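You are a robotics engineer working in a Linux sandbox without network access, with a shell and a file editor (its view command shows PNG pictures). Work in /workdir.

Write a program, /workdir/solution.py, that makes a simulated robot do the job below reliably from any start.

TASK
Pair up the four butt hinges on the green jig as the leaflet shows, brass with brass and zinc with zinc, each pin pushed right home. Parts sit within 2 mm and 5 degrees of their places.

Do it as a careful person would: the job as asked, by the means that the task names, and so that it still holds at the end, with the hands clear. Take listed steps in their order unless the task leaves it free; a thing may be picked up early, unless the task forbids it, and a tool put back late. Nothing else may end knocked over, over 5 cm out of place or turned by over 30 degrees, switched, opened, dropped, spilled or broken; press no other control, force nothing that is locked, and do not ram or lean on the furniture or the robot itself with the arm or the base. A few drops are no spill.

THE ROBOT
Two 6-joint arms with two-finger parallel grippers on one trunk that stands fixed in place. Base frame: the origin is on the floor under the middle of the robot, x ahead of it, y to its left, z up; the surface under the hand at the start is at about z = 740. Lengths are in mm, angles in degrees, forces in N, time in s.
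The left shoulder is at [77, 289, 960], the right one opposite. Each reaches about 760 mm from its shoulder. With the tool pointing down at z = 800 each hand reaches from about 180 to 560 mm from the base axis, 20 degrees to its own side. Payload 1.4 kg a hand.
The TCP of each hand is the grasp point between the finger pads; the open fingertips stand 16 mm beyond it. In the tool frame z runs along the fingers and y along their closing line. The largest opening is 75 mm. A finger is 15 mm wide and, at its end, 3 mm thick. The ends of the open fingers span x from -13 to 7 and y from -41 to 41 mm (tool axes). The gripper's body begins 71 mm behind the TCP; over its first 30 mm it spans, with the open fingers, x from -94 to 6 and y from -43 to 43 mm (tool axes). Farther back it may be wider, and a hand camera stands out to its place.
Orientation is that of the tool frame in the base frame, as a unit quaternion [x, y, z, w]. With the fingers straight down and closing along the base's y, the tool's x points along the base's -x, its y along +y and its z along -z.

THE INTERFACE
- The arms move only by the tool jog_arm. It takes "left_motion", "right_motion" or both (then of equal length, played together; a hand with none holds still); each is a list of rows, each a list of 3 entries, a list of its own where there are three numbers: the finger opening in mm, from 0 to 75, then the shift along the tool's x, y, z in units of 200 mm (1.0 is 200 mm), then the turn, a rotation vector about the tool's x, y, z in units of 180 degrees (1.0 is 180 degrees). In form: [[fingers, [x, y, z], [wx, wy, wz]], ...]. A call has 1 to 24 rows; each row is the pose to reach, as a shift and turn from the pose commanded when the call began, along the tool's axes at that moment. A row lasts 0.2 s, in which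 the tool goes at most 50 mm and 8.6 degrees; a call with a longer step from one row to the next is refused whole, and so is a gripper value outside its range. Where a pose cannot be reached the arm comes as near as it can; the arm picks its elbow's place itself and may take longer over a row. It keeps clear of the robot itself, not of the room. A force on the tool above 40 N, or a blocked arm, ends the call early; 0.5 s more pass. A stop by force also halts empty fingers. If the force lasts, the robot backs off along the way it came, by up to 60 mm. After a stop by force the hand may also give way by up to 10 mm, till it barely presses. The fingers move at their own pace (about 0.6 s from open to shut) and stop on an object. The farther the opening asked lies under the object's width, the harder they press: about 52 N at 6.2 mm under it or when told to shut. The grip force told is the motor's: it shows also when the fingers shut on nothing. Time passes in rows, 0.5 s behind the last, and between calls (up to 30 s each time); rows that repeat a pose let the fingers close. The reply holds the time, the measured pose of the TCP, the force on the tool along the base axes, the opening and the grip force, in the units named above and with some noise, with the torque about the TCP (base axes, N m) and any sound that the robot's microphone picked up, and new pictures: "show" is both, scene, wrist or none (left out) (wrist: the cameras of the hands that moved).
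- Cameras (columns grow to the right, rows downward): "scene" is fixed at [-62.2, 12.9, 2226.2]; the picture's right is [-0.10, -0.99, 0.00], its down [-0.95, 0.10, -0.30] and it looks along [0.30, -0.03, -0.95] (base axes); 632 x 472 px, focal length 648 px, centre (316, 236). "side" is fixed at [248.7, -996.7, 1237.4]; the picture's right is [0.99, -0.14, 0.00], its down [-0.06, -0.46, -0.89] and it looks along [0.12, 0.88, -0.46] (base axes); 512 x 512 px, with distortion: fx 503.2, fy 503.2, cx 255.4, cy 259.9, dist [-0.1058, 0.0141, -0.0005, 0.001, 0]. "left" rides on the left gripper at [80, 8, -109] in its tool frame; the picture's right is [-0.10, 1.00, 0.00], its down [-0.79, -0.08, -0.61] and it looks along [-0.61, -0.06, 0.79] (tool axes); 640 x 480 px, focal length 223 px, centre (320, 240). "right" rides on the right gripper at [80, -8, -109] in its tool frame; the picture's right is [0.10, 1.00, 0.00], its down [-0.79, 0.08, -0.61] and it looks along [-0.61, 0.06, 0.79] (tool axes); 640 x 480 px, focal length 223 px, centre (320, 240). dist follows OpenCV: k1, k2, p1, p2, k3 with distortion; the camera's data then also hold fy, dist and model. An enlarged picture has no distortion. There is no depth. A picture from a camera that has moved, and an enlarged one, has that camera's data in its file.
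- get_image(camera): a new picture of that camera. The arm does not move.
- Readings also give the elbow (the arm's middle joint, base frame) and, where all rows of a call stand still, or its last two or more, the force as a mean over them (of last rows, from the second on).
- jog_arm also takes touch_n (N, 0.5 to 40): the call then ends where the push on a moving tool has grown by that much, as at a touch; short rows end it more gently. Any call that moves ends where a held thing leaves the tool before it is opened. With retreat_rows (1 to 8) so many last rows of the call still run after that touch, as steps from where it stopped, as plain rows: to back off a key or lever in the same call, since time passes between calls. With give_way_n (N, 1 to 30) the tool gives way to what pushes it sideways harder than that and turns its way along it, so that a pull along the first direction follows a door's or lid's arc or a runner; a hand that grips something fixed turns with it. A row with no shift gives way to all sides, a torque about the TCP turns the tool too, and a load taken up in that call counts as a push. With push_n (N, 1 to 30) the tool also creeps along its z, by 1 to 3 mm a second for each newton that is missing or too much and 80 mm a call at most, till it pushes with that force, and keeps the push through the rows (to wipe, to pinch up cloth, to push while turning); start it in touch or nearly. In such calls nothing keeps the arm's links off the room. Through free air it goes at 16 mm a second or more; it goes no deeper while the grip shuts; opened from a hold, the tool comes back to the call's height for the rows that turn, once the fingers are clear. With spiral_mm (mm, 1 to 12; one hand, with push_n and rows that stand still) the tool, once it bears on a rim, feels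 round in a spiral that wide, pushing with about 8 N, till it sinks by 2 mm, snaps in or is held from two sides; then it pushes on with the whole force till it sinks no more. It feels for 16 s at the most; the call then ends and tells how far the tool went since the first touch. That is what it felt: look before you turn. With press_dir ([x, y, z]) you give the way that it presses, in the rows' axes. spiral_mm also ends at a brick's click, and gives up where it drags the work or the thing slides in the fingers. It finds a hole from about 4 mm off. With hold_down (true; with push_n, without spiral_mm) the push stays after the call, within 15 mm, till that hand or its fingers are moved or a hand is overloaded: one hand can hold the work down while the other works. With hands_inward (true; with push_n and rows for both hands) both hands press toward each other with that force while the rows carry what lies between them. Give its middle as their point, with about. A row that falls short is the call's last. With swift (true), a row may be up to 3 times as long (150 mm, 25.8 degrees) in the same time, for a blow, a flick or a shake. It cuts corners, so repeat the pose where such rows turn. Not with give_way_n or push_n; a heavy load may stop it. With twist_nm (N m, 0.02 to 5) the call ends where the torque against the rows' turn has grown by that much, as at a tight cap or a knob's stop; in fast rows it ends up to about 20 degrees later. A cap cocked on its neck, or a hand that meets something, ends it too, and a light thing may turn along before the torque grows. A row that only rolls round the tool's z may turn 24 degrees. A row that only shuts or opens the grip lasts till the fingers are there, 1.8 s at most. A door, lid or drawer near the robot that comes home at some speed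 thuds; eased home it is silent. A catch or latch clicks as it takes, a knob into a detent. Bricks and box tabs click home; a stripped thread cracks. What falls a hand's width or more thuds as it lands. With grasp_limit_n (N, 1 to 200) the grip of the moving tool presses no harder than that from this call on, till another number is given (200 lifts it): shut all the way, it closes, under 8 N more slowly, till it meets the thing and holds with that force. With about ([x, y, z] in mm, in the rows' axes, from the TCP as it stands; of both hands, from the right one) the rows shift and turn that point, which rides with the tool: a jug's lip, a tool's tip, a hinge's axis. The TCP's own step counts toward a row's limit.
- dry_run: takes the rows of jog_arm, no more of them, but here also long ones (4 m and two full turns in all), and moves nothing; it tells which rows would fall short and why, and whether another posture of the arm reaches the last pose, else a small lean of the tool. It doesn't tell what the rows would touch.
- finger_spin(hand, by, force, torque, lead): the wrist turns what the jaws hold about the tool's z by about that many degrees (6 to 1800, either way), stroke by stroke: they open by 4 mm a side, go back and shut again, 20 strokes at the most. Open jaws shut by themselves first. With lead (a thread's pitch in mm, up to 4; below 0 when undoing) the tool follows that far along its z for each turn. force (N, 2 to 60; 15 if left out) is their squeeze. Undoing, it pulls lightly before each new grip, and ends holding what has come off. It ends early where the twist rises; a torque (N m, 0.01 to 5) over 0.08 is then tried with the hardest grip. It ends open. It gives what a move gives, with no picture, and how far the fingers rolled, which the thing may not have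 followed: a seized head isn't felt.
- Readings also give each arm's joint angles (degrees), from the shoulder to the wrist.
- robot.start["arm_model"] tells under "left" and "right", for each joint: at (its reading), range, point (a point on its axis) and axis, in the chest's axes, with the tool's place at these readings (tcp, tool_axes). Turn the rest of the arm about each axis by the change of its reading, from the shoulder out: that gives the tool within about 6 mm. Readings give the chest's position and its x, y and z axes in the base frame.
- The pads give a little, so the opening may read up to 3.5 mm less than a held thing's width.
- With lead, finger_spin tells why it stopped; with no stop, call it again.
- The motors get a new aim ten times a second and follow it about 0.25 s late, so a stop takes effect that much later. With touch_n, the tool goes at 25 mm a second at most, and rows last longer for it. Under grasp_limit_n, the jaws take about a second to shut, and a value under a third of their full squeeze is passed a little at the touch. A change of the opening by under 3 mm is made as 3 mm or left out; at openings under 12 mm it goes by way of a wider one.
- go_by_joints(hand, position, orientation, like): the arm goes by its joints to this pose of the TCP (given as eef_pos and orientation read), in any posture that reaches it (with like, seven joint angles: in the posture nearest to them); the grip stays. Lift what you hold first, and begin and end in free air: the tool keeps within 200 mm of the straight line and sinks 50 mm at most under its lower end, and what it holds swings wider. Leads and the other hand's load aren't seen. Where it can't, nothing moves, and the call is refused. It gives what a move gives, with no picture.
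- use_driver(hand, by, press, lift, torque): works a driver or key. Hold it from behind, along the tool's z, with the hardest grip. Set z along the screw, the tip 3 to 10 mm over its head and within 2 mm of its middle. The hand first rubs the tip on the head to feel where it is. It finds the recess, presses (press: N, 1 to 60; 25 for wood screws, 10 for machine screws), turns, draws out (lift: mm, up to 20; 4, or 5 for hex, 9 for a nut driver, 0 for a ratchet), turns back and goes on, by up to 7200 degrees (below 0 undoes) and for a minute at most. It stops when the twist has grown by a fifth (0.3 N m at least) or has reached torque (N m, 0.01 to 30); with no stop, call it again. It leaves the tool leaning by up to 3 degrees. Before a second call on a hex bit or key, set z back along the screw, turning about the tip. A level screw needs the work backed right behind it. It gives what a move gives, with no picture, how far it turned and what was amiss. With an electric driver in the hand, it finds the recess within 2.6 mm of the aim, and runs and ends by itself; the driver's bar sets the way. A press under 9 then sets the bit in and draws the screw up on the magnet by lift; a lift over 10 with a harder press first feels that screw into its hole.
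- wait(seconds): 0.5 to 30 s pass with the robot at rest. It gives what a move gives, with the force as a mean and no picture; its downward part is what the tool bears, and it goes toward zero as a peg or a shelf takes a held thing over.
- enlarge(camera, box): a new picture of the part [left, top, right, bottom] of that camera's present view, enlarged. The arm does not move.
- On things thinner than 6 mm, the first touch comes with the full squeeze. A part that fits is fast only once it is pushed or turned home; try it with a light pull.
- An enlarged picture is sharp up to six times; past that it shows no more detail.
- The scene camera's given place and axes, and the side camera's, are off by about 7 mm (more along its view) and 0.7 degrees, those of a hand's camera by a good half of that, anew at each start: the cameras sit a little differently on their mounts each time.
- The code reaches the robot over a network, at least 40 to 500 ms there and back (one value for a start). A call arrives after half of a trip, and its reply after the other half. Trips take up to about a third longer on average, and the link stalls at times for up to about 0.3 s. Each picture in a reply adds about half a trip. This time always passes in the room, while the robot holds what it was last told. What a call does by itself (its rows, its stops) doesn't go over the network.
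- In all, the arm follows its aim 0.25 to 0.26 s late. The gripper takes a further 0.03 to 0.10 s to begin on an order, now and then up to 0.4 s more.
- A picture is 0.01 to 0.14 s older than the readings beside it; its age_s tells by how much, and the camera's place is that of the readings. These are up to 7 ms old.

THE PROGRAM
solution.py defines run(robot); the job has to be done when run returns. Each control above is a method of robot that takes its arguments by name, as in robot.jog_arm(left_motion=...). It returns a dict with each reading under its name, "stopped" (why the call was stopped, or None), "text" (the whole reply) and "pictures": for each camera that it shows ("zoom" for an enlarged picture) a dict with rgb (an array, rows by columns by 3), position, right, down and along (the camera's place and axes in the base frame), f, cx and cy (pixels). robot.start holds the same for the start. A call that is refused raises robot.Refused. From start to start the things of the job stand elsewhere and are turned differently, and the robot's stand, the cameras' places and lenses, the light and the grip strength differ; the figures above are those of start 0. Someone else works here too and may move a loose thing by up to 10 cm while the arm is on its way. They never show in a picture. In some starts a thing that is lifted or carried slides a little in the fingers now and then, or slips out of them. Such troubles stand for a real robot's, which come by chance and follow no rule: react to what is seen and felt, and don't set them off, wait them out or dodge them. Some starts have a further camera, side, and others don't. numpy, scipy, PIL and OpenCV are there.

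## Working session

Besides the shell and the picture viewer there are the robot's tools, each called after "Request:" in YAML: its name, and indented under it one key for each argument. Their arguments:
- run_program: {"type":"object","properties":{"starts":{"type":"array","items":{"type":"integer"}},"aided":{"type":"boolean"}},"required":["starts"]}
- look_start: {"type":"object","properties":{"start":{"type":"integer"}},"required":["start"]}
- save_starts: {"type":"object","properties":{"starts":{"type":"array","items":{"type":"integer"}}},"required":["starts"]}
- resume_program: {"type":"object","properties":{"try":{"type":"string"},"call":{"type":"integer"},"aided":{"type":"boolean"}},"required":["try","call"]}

Start 0 reads:
time_s: 0.0
left_eef_pos: [319.0, 103.9, 972.1]
left_orientation: [0.001, 1.0, 0.004, 0.003]
left_contact_force: [0.1, 0.2, 0.1]
left_moment: [0.03, -0.02, 0.01]
left_finger_gap: 75.1
left_grasp_force: 0.1
left_joint angles: [33.2, 19.5, 0.0, 83.4, 77.0, 90.5, 33.1]
left_elbow: [151.0, 240.9, 1208.8]
right_eef_pos: [277.8, -184.8, 1006.4]
right_orientation: [0.001, 1.0, 0.005, 0.0]
right_contact_force: [-0.6, -0.8, -0.4]
right_moment: [0.01, 0.0, 0.01]
right_finger_gap: 75.1
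right_grasp_force: 0.1
right_joint angles: [23.4, 3.0, 0.0, 95.5, 81.3, 89.5, 23.5]
right_elbow: [90.9, -286.9, 1224.0]
chest position: [-0.1, -0.1, 960.1]
chest axes: [[1.0, 0.0, 0.0], [0.0, 1.0, 0.0], [0.0, 0.0, 1.0]]
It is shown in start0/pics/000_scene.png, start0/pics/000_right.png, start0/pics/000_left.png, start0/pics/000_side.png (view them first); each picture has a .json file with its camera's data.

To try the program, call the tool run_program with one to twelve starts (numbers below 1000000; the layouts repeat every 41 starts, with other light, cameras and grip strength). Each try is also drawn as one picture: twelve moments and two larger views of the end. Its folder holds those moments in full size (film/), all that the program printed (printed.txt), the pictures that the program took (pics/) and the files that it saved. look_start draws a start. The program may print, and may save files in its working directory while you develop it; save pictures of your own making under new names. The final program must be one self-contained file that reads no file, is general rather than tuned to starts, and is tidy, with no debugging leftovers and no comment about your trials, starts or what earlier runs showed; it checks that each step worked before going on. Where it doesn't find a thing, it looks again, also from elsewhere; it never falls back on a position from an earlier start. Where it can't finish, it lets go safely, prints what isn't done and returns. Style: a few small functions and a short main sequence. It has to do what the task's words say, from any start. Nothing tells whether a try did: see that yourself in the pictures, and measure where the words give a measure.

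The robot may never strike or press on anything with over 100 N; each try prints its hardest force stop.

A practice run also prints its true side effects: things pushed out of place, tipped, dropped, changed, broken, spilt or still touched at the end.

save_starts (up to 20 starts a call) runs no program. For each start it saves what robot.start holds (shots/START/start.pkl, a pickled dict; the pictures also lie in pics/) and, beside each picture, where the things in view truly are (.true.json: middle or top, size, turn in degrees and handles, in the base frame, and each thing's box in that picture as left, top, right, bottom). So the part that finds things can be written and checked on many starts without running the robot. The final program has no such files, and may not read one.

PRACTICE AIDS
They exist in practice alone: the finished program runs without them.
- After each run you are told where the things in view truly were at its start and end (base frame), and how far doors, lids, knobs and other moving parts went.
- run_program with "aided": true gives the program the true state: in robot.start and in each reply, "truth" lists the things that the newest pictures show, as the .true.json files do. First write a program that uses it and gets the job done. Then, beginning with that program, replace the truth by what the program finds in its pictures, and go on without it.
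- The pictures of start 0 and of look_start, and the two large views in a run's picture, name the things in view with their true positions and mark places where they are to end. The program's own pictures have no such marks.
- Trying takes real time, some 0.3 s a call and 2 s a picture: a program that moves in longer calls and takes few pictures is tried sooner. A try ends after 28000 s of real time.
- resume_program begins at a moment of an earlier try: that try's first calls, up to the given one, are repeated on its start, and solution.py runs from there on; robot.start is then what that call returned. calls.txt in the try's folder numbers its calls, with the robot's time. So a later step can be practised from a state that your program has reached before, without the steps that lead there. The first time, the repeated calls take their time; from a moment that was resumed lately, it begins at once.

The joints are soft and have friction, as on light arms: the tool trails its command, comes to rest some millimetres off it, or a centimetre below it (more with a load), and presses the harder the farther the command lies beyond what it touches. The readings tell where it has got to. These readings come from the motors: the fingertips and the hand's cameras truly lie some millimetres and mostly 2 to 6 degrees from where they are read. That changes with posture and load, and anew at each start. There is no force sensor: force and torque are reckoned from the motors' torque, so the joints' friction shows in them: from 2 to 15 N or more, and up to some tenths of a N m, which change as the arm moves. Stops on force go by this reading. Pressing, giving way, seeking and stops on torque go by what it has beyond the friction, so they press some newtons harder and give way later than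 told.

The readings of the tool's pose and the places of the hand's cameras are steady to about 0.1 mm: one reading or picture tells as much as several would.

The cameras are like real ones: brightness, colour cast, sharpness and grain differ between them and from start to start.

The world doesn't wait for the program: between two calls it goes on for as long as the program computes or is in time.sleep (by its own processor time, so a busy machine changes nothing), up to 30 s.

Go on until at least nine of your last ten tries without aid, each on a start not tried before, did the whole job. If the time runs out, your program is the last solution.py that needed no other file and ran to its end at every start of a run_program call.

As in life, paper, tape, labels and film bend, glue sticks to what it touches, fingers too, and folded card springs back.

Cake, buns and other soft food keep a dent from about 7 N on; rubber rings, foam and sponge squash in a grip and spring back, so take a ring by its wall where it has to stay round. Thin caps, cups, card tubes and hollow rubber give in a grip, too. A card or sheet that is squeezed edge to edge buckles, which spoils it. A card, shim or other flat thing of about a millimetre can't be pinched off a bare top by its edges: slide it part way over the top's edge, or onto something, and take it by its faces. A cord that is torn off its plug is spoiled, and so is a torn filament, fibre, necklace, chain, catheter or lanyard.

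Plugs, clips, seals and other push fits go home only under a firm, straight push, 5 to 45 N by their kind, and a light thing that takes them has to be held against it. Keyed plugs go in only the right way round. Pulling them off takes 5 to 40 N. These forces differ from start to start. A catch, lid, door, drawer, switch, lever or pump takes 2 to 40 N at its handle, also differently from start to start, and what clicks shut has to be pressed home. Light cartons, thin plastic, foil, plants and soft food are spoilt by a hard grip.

```bash
cd /workdir; ls -laR . | head -60; cat start0/pics/*.json; nproc; free -g; python3 -c "import cv2, scipy, numpy; print(cv2.__version__, scipy.__version__, numpy.__version__)"
```

```text
.:
total 16
drwxr-xr-x  4 agent agent 4096 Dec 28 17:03 .
drwxr-xr-x 22 root  root  4096 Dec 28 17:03 ..
drwxr-xr-x  2 agent agent 4096 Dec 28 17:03 pics
drwxr-xr-x  3 agent agent 4096 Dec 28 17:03 start0

./pics:
total 8
drwxr-xr-x 2 agent agent 4096 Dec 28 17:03 .
drwxr-xr-x 4 agent agent 4096 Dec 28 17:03 ..

./start0:
total 12
drwxr-xr-x 3 agent agent 4096 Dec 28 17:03 .
drwxr-xr-x 4 agent agent 4096 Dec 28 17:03 ..
drwxr-xr-x 2 agent agent 4096 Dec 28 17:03 pics

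./start0/pics:
total 1744
drwxr-xr-x 2 agent agent   4096 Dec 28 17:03 .
drwxr-xr-x 3 agent agent   4096 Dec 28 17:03 ..
-rw-r--r-- 1 agent agent    196 Jan  1  1970 000_left.json
-rw-r--r-- 1 agent agent 425260 Jan  1  1970 000_left.png
-rw-r--r-- 1 agent agent    197 Jan  1  1970 000_right.json
-rw-r--r-- 1 agent agent 423488 Jan  1  1970 000_right.png
-rw-r--r-- 1 agent agent    195 Jan  1  1970 000_scene.json
-rw-r--r-- 1 agent agent 480654 Jan  1  1970 000_scene.png
-rw-r--r-- 1 agent agent    275 Jan  1  1970 000_side.json
-rw-r--r-- 1 agent agent 424644 Jan  1  1970 000_side.png
{"position": [238.0, 110.6, 1079.8], "right": [0.0988, 0.9951, 0.0065], "down": [0.7831, -0.0818, 0.6164], "along": [0.6139, -0.0558, -0.7874], "f": 222.8, "cx": 320.0, "cy": 240.0, "age_s": 0.05}{"position": [198.3, -193.4, 1115.5], "right": [-0.0968, 0.9952, 0.0087], "down": [0.7875, 0.0713, 0.6121], "along": [0.6087, 0.0661, -0.7907], "f": 222.8, "cx": 320.0, "cy": 240.0, "age_s": 0.047}{"position": [-62.2, 12.9, 2226.2], "right": [-0.1046, -0.9945, 0.0], "down": [-0.9476, 0.0997, -0.3035], "along": [0.3018, -0.0317, -0.9528], "f": 648.4, "cx": 316.0, "cy": 236.0, "age_s": 0.03}{"position": [248.7, -996.7, 1237.4], "right": [0.9903, -0.1387, 0.0], "down": [-0.0643, -0.4591, -0.8861], "along": [0.1229, 0.8775, -0.4635], "f": 503.2, "cx": 255.4, "cy": 259.9, "fy": 503.2, "dist": [-0.1058, 0.0141, -0.0005, 0.001, 0], "model": "radial", "age_s": 0.042}2
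               total        used        free      shared  buff/cache   available
Mem:               3           0           3           0           0           3
Swap:              0           0           0
4.12.0 1.16.1 2.3.5
```

View /workdir/start0/pics/000_scene.png

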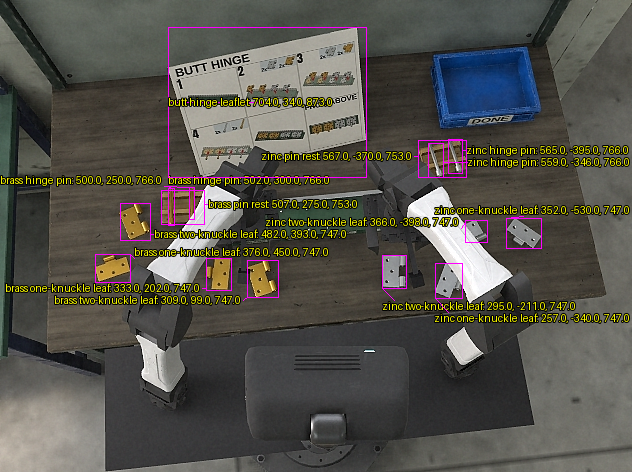

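View /workdir/start0/pics/000_right.png

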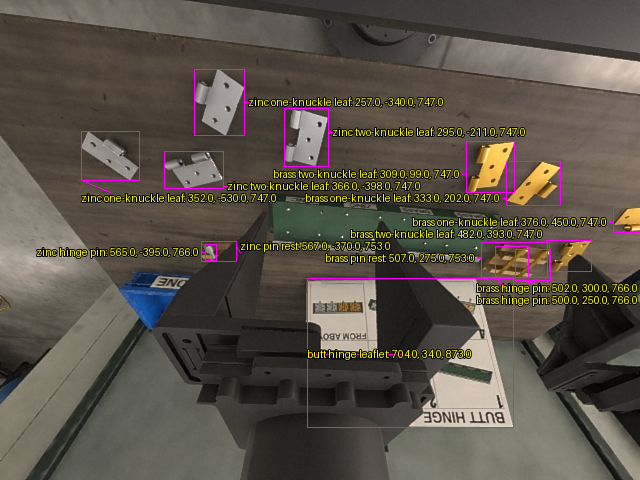

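View /workdir/start0/pics/000_left.png

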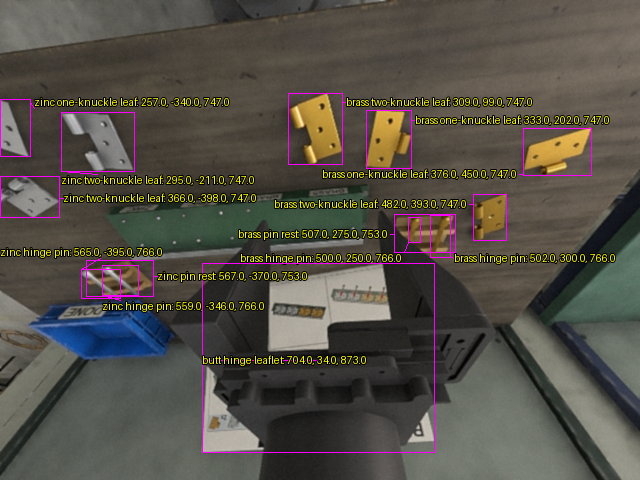

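View /workdir/start0/pics/000_side.png

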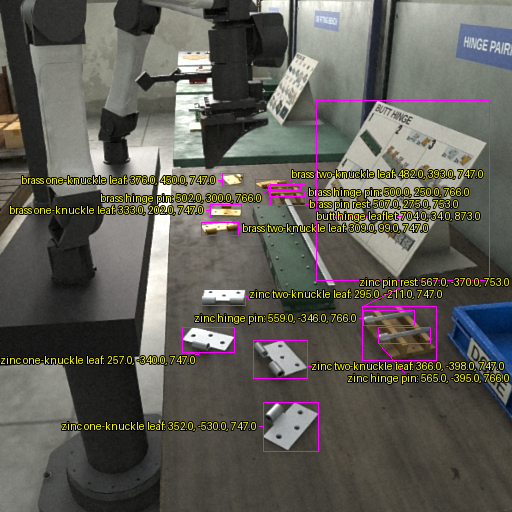

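Request:
save_starts:
  starts: [0,1,2,3,4,5,6,7,8,9,10,11,12,13,14,15,16,17,18,19]

```text
shots/0: start.pkl, pics/000_scene.true.json, pics/000_right.true.json, pics/000_left.true.json, pics/000_side.true.json
shots/1: start.pkl, pics/000_scene.true.json, pics/000_right.true.json, pics/000_left.true.json, pics/000_side.true.json
shots/2: start.pkl, pics/000_scene.true.json, pics/000_right.true.json, pics/000_left.true.json, pics/000_side.true.json
shots/3: start.pkl, pics/000_scene.true.json, pics/000_right.true.json, pics/000_left.true.json, pics/000_side.true.json
shots/4: start.pkl, pics/000_scene.true.json, pics/000_right.true.json, pics/000_left.true.json, pics/000_side.true.json
shots/5: start.pkl, pics/000_scene.true.json, pics/000_right.true.json, pics/000_left.true.json, pics/000_side.true.json
shots/6: start.pkl, pics/000_scene.true.json, pics/000_right.true.json, pics/000_left.true.json, pics/000_side.true.json
shots/7: start.pkl, pics/000_scene.true.json, pics/000_right.true.json, pics/000_left.true.json, pics/000_side.true.json
shots/8: start.pkl, pics/000_scene.true.json, pics/000_right.true.json, pics/000_left.true.json, pics/000_side.true.json
shots/9: start.pkl, pics/000_scene.true.json, pics/000_right.true.json, pics/000_left.true.json, pics/000_side.true.json
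shots/10: start.pkl, pics/000_scene.true.json, pics/000_right.true.json, pics/000_left.true.json, pics/000_side.true.json
shots/11: start.pkl, pics/000_scene.true.json, pics/000_right.true.json, pics/000_left.true.json, pics/000_side.true.json
shots/12: start.pkl, pics/000_scene.true.json, pics/000_right.true.json, pics/000_left.true.json, pics/000_side.true.json
shots/13: start.pkl, pics/000_scene.true.json, pics/000_right.true.json, pics/000_left.true.json, pics/000_side.true.json
shots/14: start.pkl, pics/000_scene.true.json, pics/000_right.true.json, pics/000_left.true.json, pics/000_side.true.json
shots/15: start.pkl, pics/000_scene.true.json, pics/000_right.true.json, pics/000_left.true.json, pics/000_side.true.json
shots/16: start.pkl, pics/000_scene.true.json, pics/000_right.true.json, pics/000_left.true.json, pics/000_side.true.json
shots/17: start.pkl, pics/000_scene.true.json, pics/000_right.true.json, pics/000_left.true.json, pics/000_side.true.json
shots/18: start.pkl, pics/000_scene.true.json, pics/000_right.true.json, pics/000_left.true.json, pics/000_side.true.json
shots/19: start.pkl, pics/000_scene.true.json, pics/000_right.true.json, pics/000_left.true.json, pics/000_side.true.json
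```

```bash
cd /workdir; cat > solution.py <<'E'
import numpy as np, cv2
def sv(n,p): cv2.imwrite(n+'.png', cv2.cvtColor(p['rgb'],cv2.COLOR_RGB2BGR))
def run(robot):
    s=robot.start
    print({k:(v if k not in('pictures',) else list(v)) for k,v in s.items()})
    print([m for m in dir(robot) if not m.startswith('_')])
    for i,b in enumerate([[165,25,375,180],[165,25,275,105],[265,25,375,105],[165,100,275,180],[265,90,375,170],[240,170,400,260]]):
        r=robot.enlarge(camera='scene',box=b); sv('z%d'%i,r['pictures']['zoom'])
        print(r['text'], r['pictures']['zoom']['rgb'].shape)
    for i,b in enumerate([[310,95,490,285],[240,190,350,320],[355,295,445,370]]):
        r=robot.enlarge(camera='side',box=b); sv('s%d'%i,r['pictures']['zoom'])
E
```

```text
(no output)
```

Request:
run_program:
  starts: [0]
  aided: true

```text
start 0: the program ran to its end; ended at 2 s after 9 calls; force stops 0; side effects: none; picture: runs/002_start0/film.png
truly, at the start (base frame, mm): brass two-knuckle leaf middle [309.0, 99.0, 747.0], turned -77.0 degrees; brass one-knuckle leaf middle [333.0, 202.0, 747.0], turned -99.0 degrees; brass hinge pin middle [502.0, 300.0, 766.0], turned -93.0 degrees; brass two-knuckle leaf middle [482.0, 393.0, 747.0], turned -71.0 degrees; brass one-knuckle leaf middle [376.0, 450.0, 747.0], turned -166.0 degrees; brass hinge pin middle [500.0, 250.0, 766.0], turned -93.0 degrees; zinc two-knuckle leaf middle [295.0, -211.0, 747.0], turned -99.0 degrees; zinc one-knuckle leaf middle [257.0, -340.0, 747.0], turned 61.0 degrees; zinc hinge pin middle [559.0, -346.0, 766.0], turned -82.0 degrees; zinc two-knuckle leaf middle [366.0, -398.0, 747.0], turned -161.0 degrees; zinc one-knuckle leaf middle [352.0, -530.0, 747.0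], turned -44.0 degrees; zinc hinge pin middle [565.0, -395.0, 766.0], turned -82.0 degrees; brass pin rest middle [507.0, 275.0, 753.0], turned -93.0 degrees; butt hinge leaflet middle [704.0, 34.0, 873.0], turned -82.0 degrees; zinc pin rest middle [567.0, -370.0, 753.0], turned -82.0 degrees
truly, at the end (base frame, mm): brass two-knuckle leaf middle [309.0, 99.0, 747.0], turned -77.0 degrees; brass one-knuckle leaf middle [333.0, 202.0, 747.0], turned -99.0 degrees; brass hinge pin middle [502.0, 300.0, 766.0], turned -93.0 degrees; brass two-knuckle leaf middle [482.0, 393.0, 747.0], turned -71.0 degrees; brass one-knuckle leaf middle [376.0, 450.0, 747.0], turned -166.0 degrees; brass hinge pin middle [500.0, 250.0, 766.0], turned -93.0 degrees; zinc two-knuckle leaf middle [295.0, -211.0, 747.0], turned -99.0 degrees; zinc one-knuckle leaf middle [257.0, -340.0, 747.0], turned 61.0 degrees; zinc hinge pin middle [559.0, -346.0, 766.0], turned -82.0 degrees; zinc two-knuckle leaf middle [366.0, -398.0, 747.0], turned -161.0 degrees; zinc one-knuckle leaf middle [352.0, -530.0, 747.0], turned -44.0 degrees; zinc hinge pin middle [565.0, -395.0, 766.0], turned -82.0 degrees; brass pin rest middle [507.0, 275.0, 753.0], turned -93.0 degrees; butt hinge leaflet middle [704.0, 34.0, 873.0], turned -82.0 degrees; zinc pin rest middle [567.0, -370.0, 753.0], turned -82.0 degrees
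 747.0], 'size': [53.0, 76.0, 14.0], 'yaw': -44.0, 'tilt': 0, 'foot_top_z': [740.0, 754.0]}, {'name': 'zinc hinge pin', 'centre': [565.0, -395.0, 766.0], 'size': [14.0, 14.0, 91.0], 'yaw': -82.0, 'tilt': 90, 'foot_top_z': [759.0, 773.0]}, {'name': 'brass pin rest', 'centre': [507.0, 275.0, 753.0], 'size': [100.0, 80.0, 26.0], 'yaw': -93.0, 'tilt': 0, 'foot_top_z': [740.0, 766.0]}, {'name': 'butt hinge leaflet', 'centre': [704.0, 34.0, 873.0], 'size': [420.0, 193.0, 265.0], 'yaw': -82.0, 'tilt': 0, 'foot_top_z': [740.0, 1005.0]}, {'name': 'zinc pin rest', 'centre': [567.0, -370.0, 753.0], 'size': [100.0, 80.0, 26.0], 'yaw': -82.0, 'tilt': 0, 'foot_top_z': [740.0, 766.0]}], 'pictures': ['scene', 'right', 'left', 'side'], 'arm_model': {'left': {'at': [33.19, 19.53, 0.0, 83.4, 76.96, 90.54, 33.06], 'range': [[-148.0, 173.0], [-88.0, 118.0], [0.0, 0.0], [2.0, 175.0], [-88.0, 88.0], [2.0, 178.0], [-118.0, 118.0]], 'point': [[60.0, 300.0, -40.9], [76.7, 289.0, 0.0], [76.7, 289.0, 0.0], [150.6, 240.7, 248.8], [361.7, 102.7, 252.4], [394.9, 81.0, 178.5], [362.0, 102.9, 143.1]], 'axis': [[0.0, 0.0, -1.0], [0.5474, 0.8369, 0.0], [0.0, 0.0, 0.0], [0.5474, 0.8369, 0.0], [0.5474, 0.8369, 0.0], [0.8369, -0.5474, 0.0018], [-0.0067, -0.0069, 1.0]], 'slides': [False, False, False, False, False, False, False], 'tcp': [318.9, 103.9, 11.9], 'tool_axes': [[-1.0, 0.0022, -0.0067], [0.0022, 1.0, 0.0069], [0.0067, 0.0069, -1.0]]}, 'right': {'at': [23.4, 2.99, 0.0, 95.53, 81.26, 89.49, 23.48], 'range': [[-148.0, 173.0], [-88.0, 118.0], [0.0, 0.0], [2.0, 175.0], [-88.0, 88.0], [2.0, 178.0], [-118.0, 118.0]], 'point': [[60.0, -300.0, -40.9], [78.3, -292.0, 0.0], [78.3, -292.0, 0.0], [91.0, -286.6, 263.6], [321.5, -186.8, 286.7], [358.0, -171.0, 212.8], [321.8, -186.4, 177.4]], 'axis': [[0.0, 0.0, 1.0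], [-0.3971, 0.9178, 0.0], [0.0, 0.0, 0.0], [-0.3971, 0.9178, 0.0], [-0.3971, 0.9178, 0.0], [-0.9178, -0.3971, -0.0038], [0.0, 0.0097, -1.0]], 'slides': [False, False, False, False, False, False, False], 'tcp': [277.8, -185.0, 46.4], 'tool_axes': [[-1.0, 0.0014, 0.0], [0.0014, 1.0, 0.0097], [0.0, 0.0097, -1.0]]}}}
['Refused', 'start']
3.01 times; it has an f, cx and cy of its own (472, 632, 3)
5.75 times; it has an f, cx and cy of its own (472, 632, 3)
5.75 times; it has an f, cx and cy of its own (472, 632, 3)
5.75 times; it has an f, cx and cy of its own (472, 632, 3)
5.75 times; it has an f, cx and cy of its own (472, 632, 3)
3.95 times; it has an f, cx and cy of its own (472, 632, 3)
```

```bash
cd /workdir; ls -R runs | head -60; cat runs/002_start0/printed.txt | head -c 5000; cat runs/002_start0/calls.txt; cat shots/0/pics/000_scene.true.json | head -c 1500
```

```text
runs:
002_start0

runs/002_start0:
calls.txt
film
film.png
pics
printed.txt
s0.png
s1.png
s2.png
solution.py
z0.png
z1.png
z2.png
z3.png
z4.png
z5.png

runs/002_start0/film:
00_0s.png
01_0s.png
02_0s.png
03_0s.png
04_0s.png
05_0s.png
06_2s.png
07_2s.png
08_2s.png
09_2s.png
10_2s.png
11_2s.png

runs/002_start0/pics:
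000_left.json
000_left.png
000_right.json
000_right.png
000_scene.json
000_scene.png
000_side.json
000_side.png
001_zoom.json
001_zoom.png
002_zoom.json
002_zoom.png
003_zoom.json
003_zoom.png
004_zoom.json
004_zoom.png
005_zoom.json
005_zoom.png
006_zoom.json
006_zoom.png
007_zoom.json
007_zoom.png
008_zoom.json
008_zoom.png
009_zoom.json
{'stopped': None, 'text': 'time_s: 0.0\nleft_eef_pos: [319.0, 103.9, 972.1]\nleft_orientation: [0.001, 1.0, 0.004, 0.003]\nleft_contact_force: [0.1, 0.2, 0.1]\nleft_moment: [0.03, -0.02, 0.01]\nleft_finger_gap: 75.1\nleft_grasp_force: 0.1\nleft_joint angles: [33.2, 19.5, 0.0, 83.4, 77.0, 90.5, 33.1]\nleft_elbow: [151.0, 240.9, 1208.8]\nright_eef_pos: [277.8, -184.8, 1006.4]\nright_orientation: [0.001, 1.0, 0.005, 0.0]\nright_contact_force: [-0.6, -0.8, -0.4]\nright_moment: [0.01, 0.0, 0.01]\nright_finger_gap: 75.1\nright_grasp_force: 0.1\nright_joint angles: [23.4, 3.0, 0.0, 95.5, 81.3, 89.5, 23.5]\nright_elbow: [90.9, -286.9, 1224.0]\nchest position: [-0.1, -0.1, 960.1]\nchest axes: [[1.0, 0.0, 0.0], [0.0, 1.0, 0.0], [0.0, 0.0, 1.0]]', 'time_s': 0.0, 'left_eef_pos': [319.0, 103.9, 972.1], 'left_orientation': [0.001, 1.0, 0.004, 0.003], 'left_contact_force': [0.1, 0.2, 0.1], 'left_moment': [0.03, -0.02, 0.01], 'left_finger_gap': 75.1, 'left_grasp_force': 0.1, 'left_joint angles': [33.2, 19.5, 0.0, 83.4, 77.0, 90.5, 33.1], 'left_elbow': [151.0, 240.9, 1208.8], 'right_eef_pos': [277.8, -184.8, 1006.4], 'right_orientation': [0.001, 1.0, 0.005, 0.0], 'right_contact_force': [-0.6, -0.8, -0.4], 'right_moment': [0.01, 0.0, 0.01], 'right_finger_gap': 75.1, 'right_grasp_force': 0.1, 'right_joint angles': [23.4, 3.0, 0.0, 95.5, 81.3, 89.5, 23.5], 'right_elbow': [90.9, -286.9, 1224.0], 'chest position': [-0.1, -0.1, 960.1], 'chest axes': [[1.0, 0.0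, 0.0], [0.0, 1.0, 0.0], [0.0, 0.0, 1.0]], 'truth': [{'name': 'brass two-knuckle leaf', 'centre': [309.0, 99.0, 747.0], 'size': [53.0, 76.0, 14.0], 'yaw': -77.0, 'tilt': 0, 'foot_top_z': [740.0, 754.0]}, {'name': 'brass one-knuckle leaf', 'centre': [333.0, 202.0, 747.0], 'size': [53.0, 76.0, 14.0], 'yaw': -99.0, 'tilt': 0, 'foot_top_z': [740.0, 754.0]}, {'name': 'brass hinge pin', 'centre': [502.0, 300.0, 766.0], 'size': [14.0, 14.0, 91.0], 'yaw': -93.0, 'tilt': 90, 'foot_top_z': [759.0, 773.0]}, {'name': 'brass two-knuckle leaf', 'centre': [482.0, 393.0, 747.0], 'size': [53.0, 76.0, 14.0], 'yaw': -71.0, 'tilt': 0, 'foot_top_z': [740.0, 754.0]}, {'name': 'brass one-knuckle leaf', 'centre': [376.0, 450.0, 747.0], 'size': [53.0, 76.0, 14.0], 'yaw': -166.0, 'tilt': 0, 'foot_top_z': [740.0, 754.0]}, {'name': 'brass hinge pin', 'centre': [500.0, 250.0, 766.0], 'size': [14.0, 14.0, 91.0], 'yaw': -93.0, 'tilt': 90, 'foot_top_z': [759.0, 773.0]}, {'name': 'zinc two-knuckle leaf', 'centre': [295.0, -211.0, 747.0], 'size': [53.0, 76.0, 14.0], 'yaw': -99.0, 'tilt': 0, 'foot_top_z': [740.0, 754.0]}, {'name': 'zinc one-knuckle leaf', 'centre': [257.0, -340.0, 747.0], 'size': [53.0, 76.0, 14.0], 'yaw': 61.0, 'tilt': 0, 'foot_top_z': [740.0, 754.0]}, {'name': 'zinc hinge pin', 'centre': [559.0, -346.0, 766.0], 'size': [14.0, 14.0, 91.0], 'yaw': -82.0, 'tilt': 90, 'foot_top_z': [759.0, 773.0]}, {'name': 'zinc two-knuckle leaf', 'centre': [366.0, -398.0, 747.0], 'size': [53.0, 76.0, 14.0], 'yaw': -161.0, 'tilt': 0, 'foot_top_z': [740.0, 754.0]}, {'name': 'zinc one-knuckle leaf', 'centre': [352.0, -530.0, 747.0], 'size': [53.0, 76.0, 14.0], 'yaw': -44.0, 'tilt': 0, 'foot_top_z': [740.0, 754.0]}, {'name': 'zinc hinge pin', 'centre': [565.0, -395.0, 766.0], 'size': [14.0, 14.0, 91.0], 'yaw':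 -82.0, 'tilt': 90, 'foot_top_z': [759.0, 773.0]}, {'name': 'brass pin rest', 'centre': [507.0, 275.0, 753.0], 'size': [100.0, 80.0, 26.0], 'yaw': -93.0, 'tilt': 0, 'foot_top_z': [740.0, 766.0]}, {'name': 'butt hinge leaflet', 'centre': [704.0, 34.0, 873.0], 'size': [420.0, 193.0, 265.0], 'yaw': -82.0, 'tilt': 0, 'foot_top_z': [740.0, 1005.0]}, {'name': 'zinc pin rest', 'centre': [567.0, -370.0, 753.0], 'size': [100.0, 80.0, 26.0], 'yaw': -82.0, 'tilt': 0, 'foot_top_z': [740.0, 766.0]}], 'pictures': ['scene', 'right', 'left', 'side'], 'arm_model': {'left': {'at': [33.19, 19.53, 0.0, 83.4, 76.96, 90.54, 33.06], 'range': [[-148.0, 173.0], [-88.0, 118.0], [0.0, 0.0], [2.0, 175.0], [-88.0, 88.0], [2.0, 178.0], [-118.0, 118.0]], 'point': [[60.0, 300.0, -40.9], [76.7, 289.0, 0.0], [76.7, 289.0, 0.0], [150.6, 240.7, 248.8], [361.7, 102.7, 252.4], [394.9, 81.0, 178.5], [362.0, 102.9, 143.1]], 'axis': [[0.0, 0.0, -1.0], [0.5474, 0.8369, 0.0], [0.0, 0.0, 0.0], [0.5474, 0.8369, 0.0], [0.5474, 0.8369, 0.0], [0.8369, -0.5474, 0.0018], [-0.0067, -0.0069, 1.0]], 'slides': [False, False, False, False, False, False, False], 'tcp': [318.9, 103.9, 11.9], 'tool_axes': [[-1.0, 0.0022, -0.0067], [0.0022, 1.0, 0.0069], [0.0067, 0.0069, -1.0]]}, 'right': {'at': [23.4, 2.99, 0.0, 95.53, 81.26, 89.49, 23.48], 'range': [[-148.0, 173.0], [-88.0, 118.0], [0.0, 0.0], [2.0, 175.0], [-88.0, 88.0], [2.0, 178.0], [-118.0, 118.0]], 'point': [[60.0, -300.0, -40.9], [78.3, -292.0, 0.0], [78.3, -292.0, 0.0], [91.0, -286.6, 263.6], [321.5, -186.8, 286.7], [358.0, -171.0, 212.8], [321.8, -186.4, 177.4]], 'axis': [[0.0, 0.0, 1.0], [-0.3971, 0.9178, 0.0], [0.0, 0.0, 0.0], [-0.3971, 0.9178, 0.0], [-0.3971, 0.9178, 0.0], [-0.9178, -0.3971, -0.0038], [1 0.1 s enlarge
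2 0.3 s enlarge
3 0.6 s enlarge
4 0.8 s enlarge
5 1.0 s enlarge
6 1.2 s enlarge
7 1.4 s enlarge
8 1.6 s enlarge
9 1.9 s enlarge
{"time_s": 0.0, "things": [{"name": "brass two-knuckle leaf", "centre": [309.0, 99.0, 747.0], "size": [53.0, 76.0, 14.0], "yaw": -77.0, "tilt": 0, "foot_top_z": [740.0, 754.0], "box": [247, 260, 278, 297]}, {"name": "brass one-knuckle leaf", "centre": [333.0, 202.0, 747.0], "size": [53.0, 76.0, 14.0], "yaw": -99.0, "tilt": 0, "foot_top_z": [740.0, 754.0], "box": [206, 258, 231, 290]}, {"name": "brass hinge pin", "centre": [502.0, 300.0, 766.0], "size": [14.0, 14.0, 91.0], "yaw": -93.0, "tilt": 90, "foot_top_z": [759.0, 773.0], "box": [168, 188, 174, 225]}, {"name": "brass two-knuckle leaf", "centre": [482.0, 393.0, 747.0], "size": [53.0, 76.0, 14.0], "yaw": -71.0, "tilt": 0, "foot_top_z": [740.0, 754.0], "box": [120, 203, 150, 240]}, {"name": "brass one-knuckle leaf", "centre": [376.0, 450.0, 747.0], "size": [53.0, 76.0, 14.0], "yaw": -166.0, "tilt": 0, "foot_top_z": [740.0, 754.0], "box": [95, 254, 130, 282]}, {"name": "brass hinge pin", "centre": [500.0, 250.0, 766.0], "size": [14.0, 14.0, 91.0], "yaw": -93.0, "tilt": 90, "foot_top_z": [759.0, 773.0], "box": [189, 187, 194, 219]}, {"name": "zinc two-knuckle leaf", "centre": [295.0, -211.0, 747.0], "size": [53.0, 76.0, 14.0], "yaw": -99.0, "tilt": 0, "foot_top_z": [740.0, 754.0], "box": [382, 255, 406, 288]}, {"name": "zinc one-knuckle leaf", "centre": [257.0, -340.0, 747.0], "size": [53.0, 76.0, 14.0], "yaw": 61.0, "tilt": 0, "foot_top_z": [740.0, 754.0], "box": [435, 263, 462, 298]}, {"name": "zinc hinge pin", "centre": [5
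```

View /workdir/runs/002_start0/z0.png

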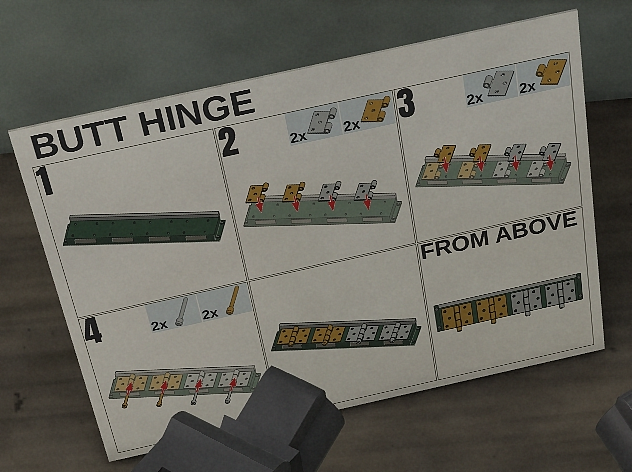

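```bash
cd /workdir; cat > mont.py <<'E'
import sys,cv2,numpy as np
def mont(files,out,cols=2,scale=1.0,label=True):
    ims=[cv2.imread(f) if isinstance(f,str) else f for f in files]
    h=max(i.shape[0] for i in ims); w=max(i.shape[1] for i in ims)
    rows=(len(ims)+cols-1)//cols
    M=np.zeros((rows*h,cols*w,3),np.uint8)
    for k,i in enumerate(ims):
        r,c=divmod(k,cols); M[r*h:r*h+i.shape[0],c*w:c*w+i.shape[1]]=i
        if label and isinstance(files[k],str): cv2.putText(M,files[k][-34:],(c*w+4,r*h+14),0,0.45,(0,255,255),1)
    if scale!=1: M=cv2.resize(M,None,fx=scale,fy=scale,interpolation=cv2.INTER_AREA if scale<1 else cv2.INTER_CUBIC)
    cv2.imwrite(out,M)
if __name__=='__main__':
    mont(sys.argv[4:],sys.argv[1],int(sys.argv[2]),float(sys.argv[3]))
E
cd runs/002_start0; python3 ../../mont.py /workdir/m.png 2 1 z1.png z2.png z3.png z4.png;  python3 ../../mont.py /workdir/m2.png 2 1 z5.png s0.png s1.png s2.png
```

```text
(no output)
```

View /workdir/m.png

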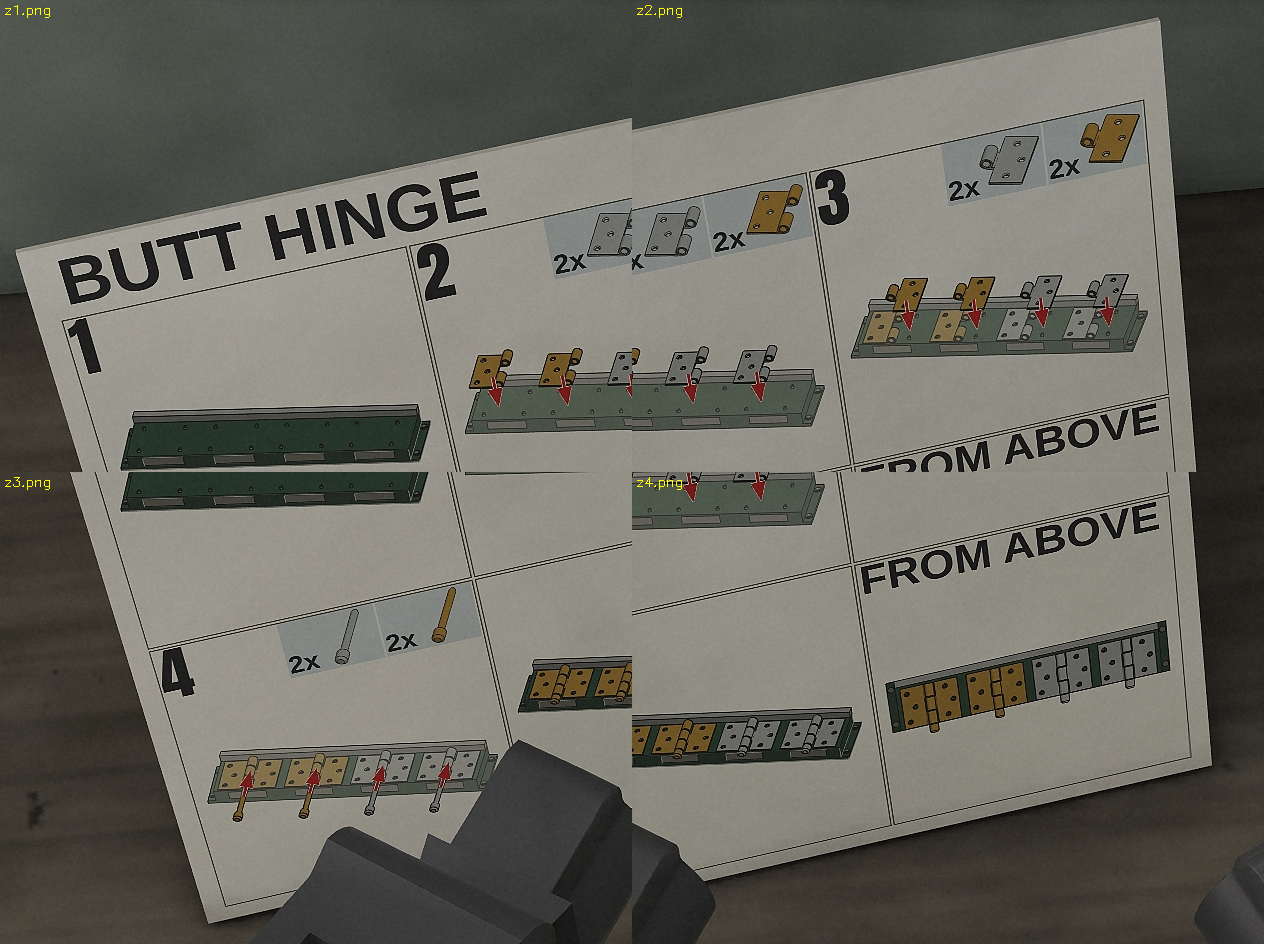

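View /workdir/m2.png

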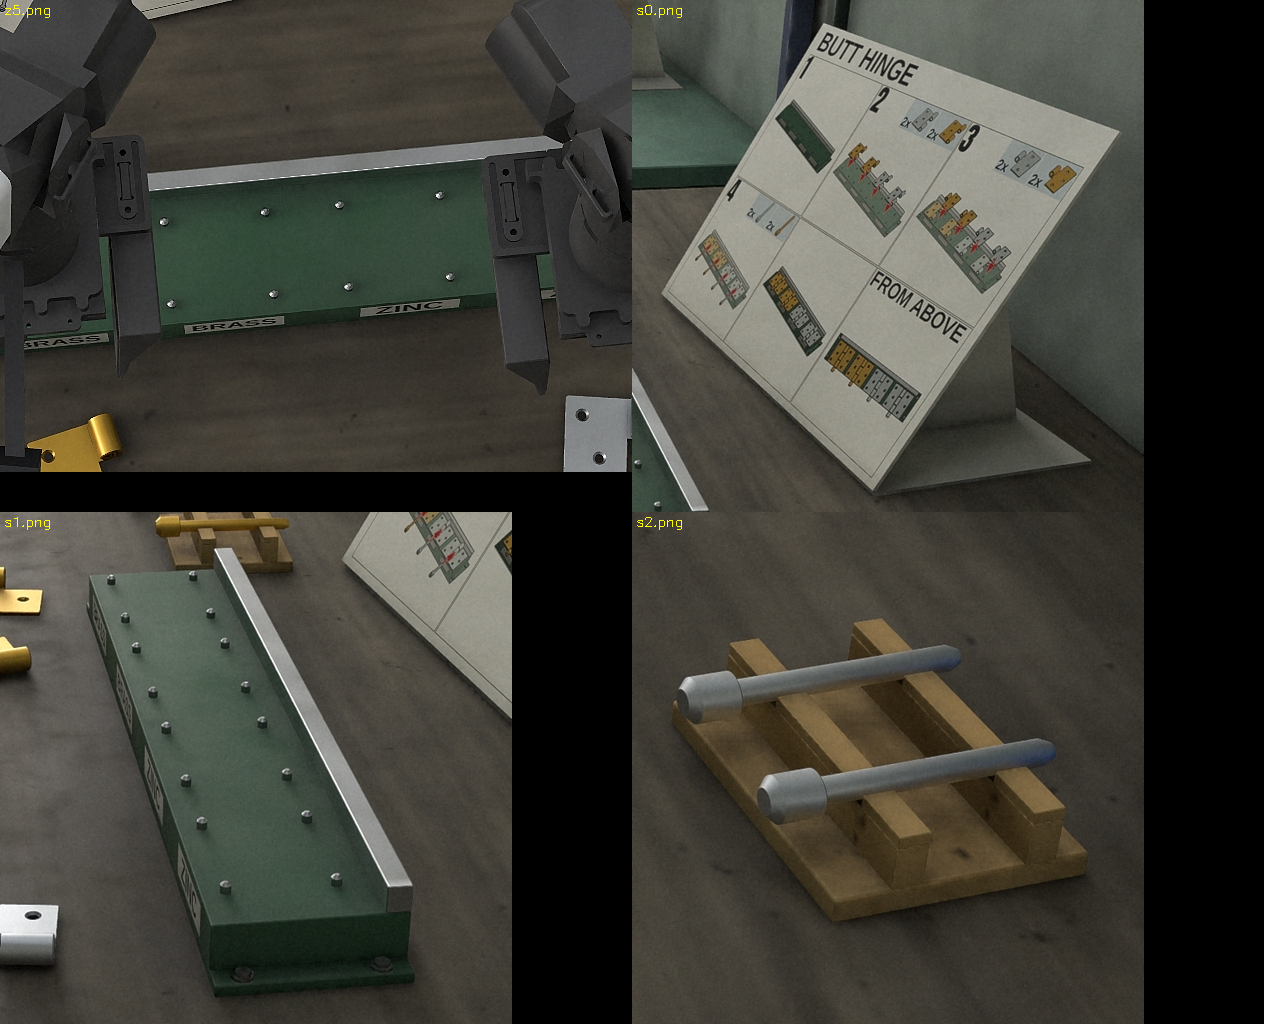

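```bash
cd /workdir; ls shots/1 shots/1/pics; python3 mont.py m.png 3 1 shots/{1,2,3,4,5,6,7,8,9}/pics/000_scene.png; python3 mont.py m2.png 3 1 shots/{10,11,12,13,14,15,16,17,18}/pics/000_scene.png
python3 - <<'E'
import json,pickle
for s in range(20):
    d=pickle.load(open(f'shots/{s}/start.pkl','rb'))
    T={}
    for c in d['pictures']:
        for t in json.load(open(f'shots/{s}/pics/000_{c}.true.json'))['things']:
            T[(t['name'],tuple(t['centre']))]=t
    print(s,list(d['pictures']),d['left_eef_pos'],d['right_eef_pos'],d['chest position'], d['pictures']['scene']['position'], d['pictures']['scene']['f'], d['pictures']['left']['f'], d['pictures']['right']['f'],d['pictures']['scene']['rgb'].shape)
    for k in sorted(T):
        t=T[k]; print('    ',t['name'],t['centre'],t['size'],t['yaw'],t['tilt'])
    if s>3: break
E
```

```text
shots/1:
pics
start.pkl

shots/1/pics:
000_left.json
000_left.png
000_left.true.json
000_right.json
000_right.png
000_right.true.json
000_scene.json
000_scene.png
000_scene.true.json
000_side.json
000_side.png
000_side.true.json
0 ['scene', 'right', 'left', 'side'] [319.0, 103.9, 972.1] [277.8, -184.8, 1006.4] [-0.1, -0.1, 960.1] [ -62.2   12.9 2226.2] 648.4 222.8 222.8 (472, 632, 3)
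     brass hinge pin [500.0, 250.0, 766.0] [14.0, 14.0, 91.0] -93.0 90
     brass hinge pin [502.0, 300.0, 766.0] [14.0, 14.0, 91.0] -93.0 90
     brass one-knuckle leaf [333.0, 202.0, 747.0] [53.0, 76.0, 14.0] -99.0 0
     brass one-knuckle leaf [376.0, 450.0, 747.0] [53.0, 76.0, 14.0] -166.0 0
     brass pin rest [507.0, 275.0, 753.0] [100.0, 80.0, 26.0] -93.0 0
     brass two-knuckle leaf [309.0, 99.0, 747.0] [53.0, 76.0, 14.0] -77.0 0
     brass two-knuckle leaf [482.0, 393.0, 747.0] [53.0, 76.0, 14.0] -71.0 0
     butt hinge leaflet [704.0, 34.0, 873.0] [420.0, 193.0, 265.0] -82.0 0
     zinc hinge pin [559.0, -346.0, 766.0] [14.0, 14.0, 91.0] -82.0 90
     zinc hinge pin [565.0, -395.0, 766.0] [14.0, 14.0, 91.0] -82.0 90
     zinc one-knuckle leaf [257.0, -340.0, 747.0] [53.0, 76.0, 14.0] 61.0 0
     zinc one-knuckle leaf [352.0, -530.0, 747.0] [53.0, 76.0, 14.0] -44.0 0
     zinc pin rest [567.0, -370.0, 753.0] [100.0, 80.0, 26.0] -82.0 0
     zinc two-knuckle leaf [295.0, -211.0, 747.0] [53.0, 76.0, 14.0] -99.0 0
     zinc two-knuckle leaf [366.0, -398.0, 747.0] [53.0, 76.0, 14.0] -161.0 0
1 ['scene', 'right', 'left', 'side'] [300.1, 142.7, 971.7] [261.9, -469.0, 970.8] [-0.0, -0.1, 960.1] [ 433.   -52.4 1920.2] 351.9 222.8 222.8 (472, 632, 3)
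     brass hinge pin [557.0, 386.0, 766.0] [14.0, 14.0, 91.0] -63.0 90
     brass hinge pin [580.0, 342.0, 766.0] [14.0, 14.0, 91.0] -63.0 90
     brass one-knuckle leaf [292.0, 469.0, 747.0] [53.0, 76.0, 14.0] 82.0 0
     brass one-knuckle leaf [334.0, 300.0, 747.0] [53.0, 76.0, 14.0] 114.0 0
     brass pin rest [573.0, 367.0, 753.0] [100.0, 80.0, 26.0] -63.0 0
     brass two-knuckle leaf [327.0, 124.0, 747.0] [53.0, 76.0, 14.0] -100.0 0
     brass two-knuckle leaf [408.0, 469.0, 747.0] [53.0, 76.0, 14.0] -79.0 0
     zinc hinge pin [549.0, -321.0, 766.0] [14.0, 14.0, 91.0] -91.0 90
     zinc hinge pin [550.0, -271.0, 766.0] [14.0, 14.0, 91.0] -91.0 90
     zinc one-knuckle leaf [308.0, -151.0, 747.0] [53.0, 76.0, 14.0] -71.0 0
     zinc one-knuckle leaf [327.0, -367.0, 747.0] [53.0, 76.0, 14.0] 26.0 0
     zinc pin rest [555.0, -296.0, 753.0] [100.0, 80.0, 26.0] -91.0 0
     zinc two-knuckle leaf [435.0, -255.0, 747.0] [53.0, 76.0, 14.0] 166.0 0
     zinc two-knuckle leaf [575.0, -416.0, 747.0] [53.0, 76.0, 14.0] -86.0 0
2 ['scene', 'right', 'left', 'side'] [299.2, 139.4, 971.7] [254.6, -475.0, 970.6] [-0.1, 0.1, 959.9] [ 633.9  -19.  1885.3] 514.0 222.8 222.8 (472, 632, 3)
     brass hinge pin [712.0, 328.0, 766.0] [14.0, 14.0, 91.0] -69.0 90
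     brass hinge pin [730.0, 281.0, 766.0] [14.0, 14.0, 91.0] -69.0 90
     brass one-knuckle leaf [373.0, 280.0, 747.0] [53.0, 76.0, 14.0] -7.0 0
     brass one-knuckle leaf [404.0, 161.0, 747.0] [53.0, 76.0, 14.0] 6.0 0
     brass two-knuckle leaf [479.0, 265.0, 747.0] [53.0, 76.0, 14.0] -144.0 0
     brass two-knuckle leaf [500.0, 373.0, 747.0] [53.0, 76.0, 14.0] 43.0 0
     zinc hinge pin [612.0, -361.0, 766.0] [14.0, 14.0, 91.0] -104.0 90
     zinc hinge pin [625.0, -313.0, 766.0] [14.0, 14.0, 91.0] -104.0 90
     zinc one-knuckle leaf [376.0, -96.0, 747.0] [53.0, 76.0, 14.0] 114.0 0
     zinc one-knuckle leaf [391.0, -410.0, 747.0] [53.0, 76.0, 14.0] -175.0 0
     zinc pin rest [624.0, -338.0, 753.0] [100.0, 80.0, 26.0] -104.0 0
     zinc two-knuckle leaf [432.0, -307.0, 747.0] [53.0, 76.0, 14.0] 110.0 0
     zinc two-knuckle leaf [513.0, -476.0, 747.0] [53.0, 76.0, 14.0] 7.0 0
3 ['scene', 'right', 'left', 'side'] [266.1, 67.2, 1000.5] [290.6, -267.2, 1010.6] [-0.1, 0.0, 960.2] [ 549.5 -107.8 1850.7] 526.4 222.8 222.8 (472, 632, 3)
     brass hinge pin [548.0, 252.0, 766.0] [14.0, 14.0, 91.0] -59.0 90
     brass hinge pin [574.0, 209.0, 766.0] [14.0, 14.0, 91.0] -59.0 90
     brass one-knuckle leaf [264.0, 271.0, 747.0] [53.0, 76.0, 14.0] 39.0 0
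     brass one-knuckle leaf [269.0, 65.0, 747.0] [53.0, 76.0, 14.0] 105.0 0
     brass pin rest [566.0, 233.0, 753.0] [100.0, 80.0, 26.0] -59.0 0
     brass two-knuckle leaf [384.0, 165.0, 747.0] [53.0, 76.0, 14.0] 134.0 0
     brass two-knuckle leaf [411.0, 273.0, 747.0] [53.0, 76.0, 14.0] -22.0 0
     butt hinge leaflet [641.0, -104.0, 873.0] [420.0, 193.0, 265.0] -80.0 0
     zinc hinge pin [541.0, -369.0, 766.0] [14.0, 14.0, 91.0] -89.0 90
     zinc hinge pin [542.0, -419.0, 766.0] [14.0, 14.0, 91.0] -89.0 90
     zinc one-knuckle leaf [278.0, -385.0, 747.0] [53.0, 76.0, 14.0] -54.0 0
     zinc one-knuckle leaf [306.0, -228.0, 747.0] [53.0, 76.0, 14.0] -4.0 0
     zinc pin rest [547.0, -394.0, 753.0] [100.0, 80.0, 26.0] -89.0 0
     zinc two-knuckle leaf [386.0, -365.0, 747.0] [53.0, 76.0, 14.0] 174.0 0
     zinc two-knuckle leaf [457.0, -509.0, 747.0] [53.0, 76.0, 14.0] -120.0 0
4 ['scene', 'right', 'left', 'side'] [309.8, 122.2, 972.4] [244.0, -489.0, 970.5] [-0.1, -0.0, 960.1] [ 661.3 -130.5 1845.7] 491.9 222.8 222.8 (472, 632, 3)
     brass hinge pin [594.0, 245.0, 766.0] [14.0, 14.0, 91.0] -100.0 90
     brass hinge pin [603.0, 294.0, 766.0] [14.0, 14.0, 91.0] -100.0 90
     brass one-knuckle leaf [307.0, 323.0, 747.0] [53.0, 76.0, 14.0] -84.0 0
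     brass one-knuckle leaf [352.0, 16.0, 747.0] [53.0, 76.0, 14.0] -95.0 0
     brass pin rest [604.0, 268.0, 753.0] [100.0, 80.0, 26.0] -100.0 0
     brass two-knuckle leaf [395.0, 223.0, 747.0] [53.0, 76.0, 14.0] -92.0 0
     brass two-knuckle leaf [469.0, 319.0, 747.0] [53.0, 76.0, 14.0] 166.0 0
     butt hinge leaflet [696.0, -45.0, 873.0] [420.0, 193.0, 265.0] -78.0 0
     zinc hinge pin [583.0, -412.0, 766.0] [14.0, 14.0, 91.0] -98.0 90
     zinc hinge pin [590.0, -363.0, 766.0] [14.0, 14.0, 91.0] -98.0 90
     zinc one-knuckle leaf [356.0, -536.0, 747.0] [53.0, 76.0, 14.0] -135.0 0
     zinc one-knuckle leaf [401.0, -396.0, 747.0] [53.0, 76.0, 14.0] -141.0 0
     zinc pin rest [592.0, -388.0, 753.0] [100.0, 80.0, 26.0] -98.0 0
     zinc two-knuckle leaf [355.0, -212.0, 747.0] [53.0, 76.0, 14.0] -82.0 0
     zinc two-knuckle leaf [506.0, -532.0, 747.0] [53.0, 76.0, 14.0] 178.0 0
```

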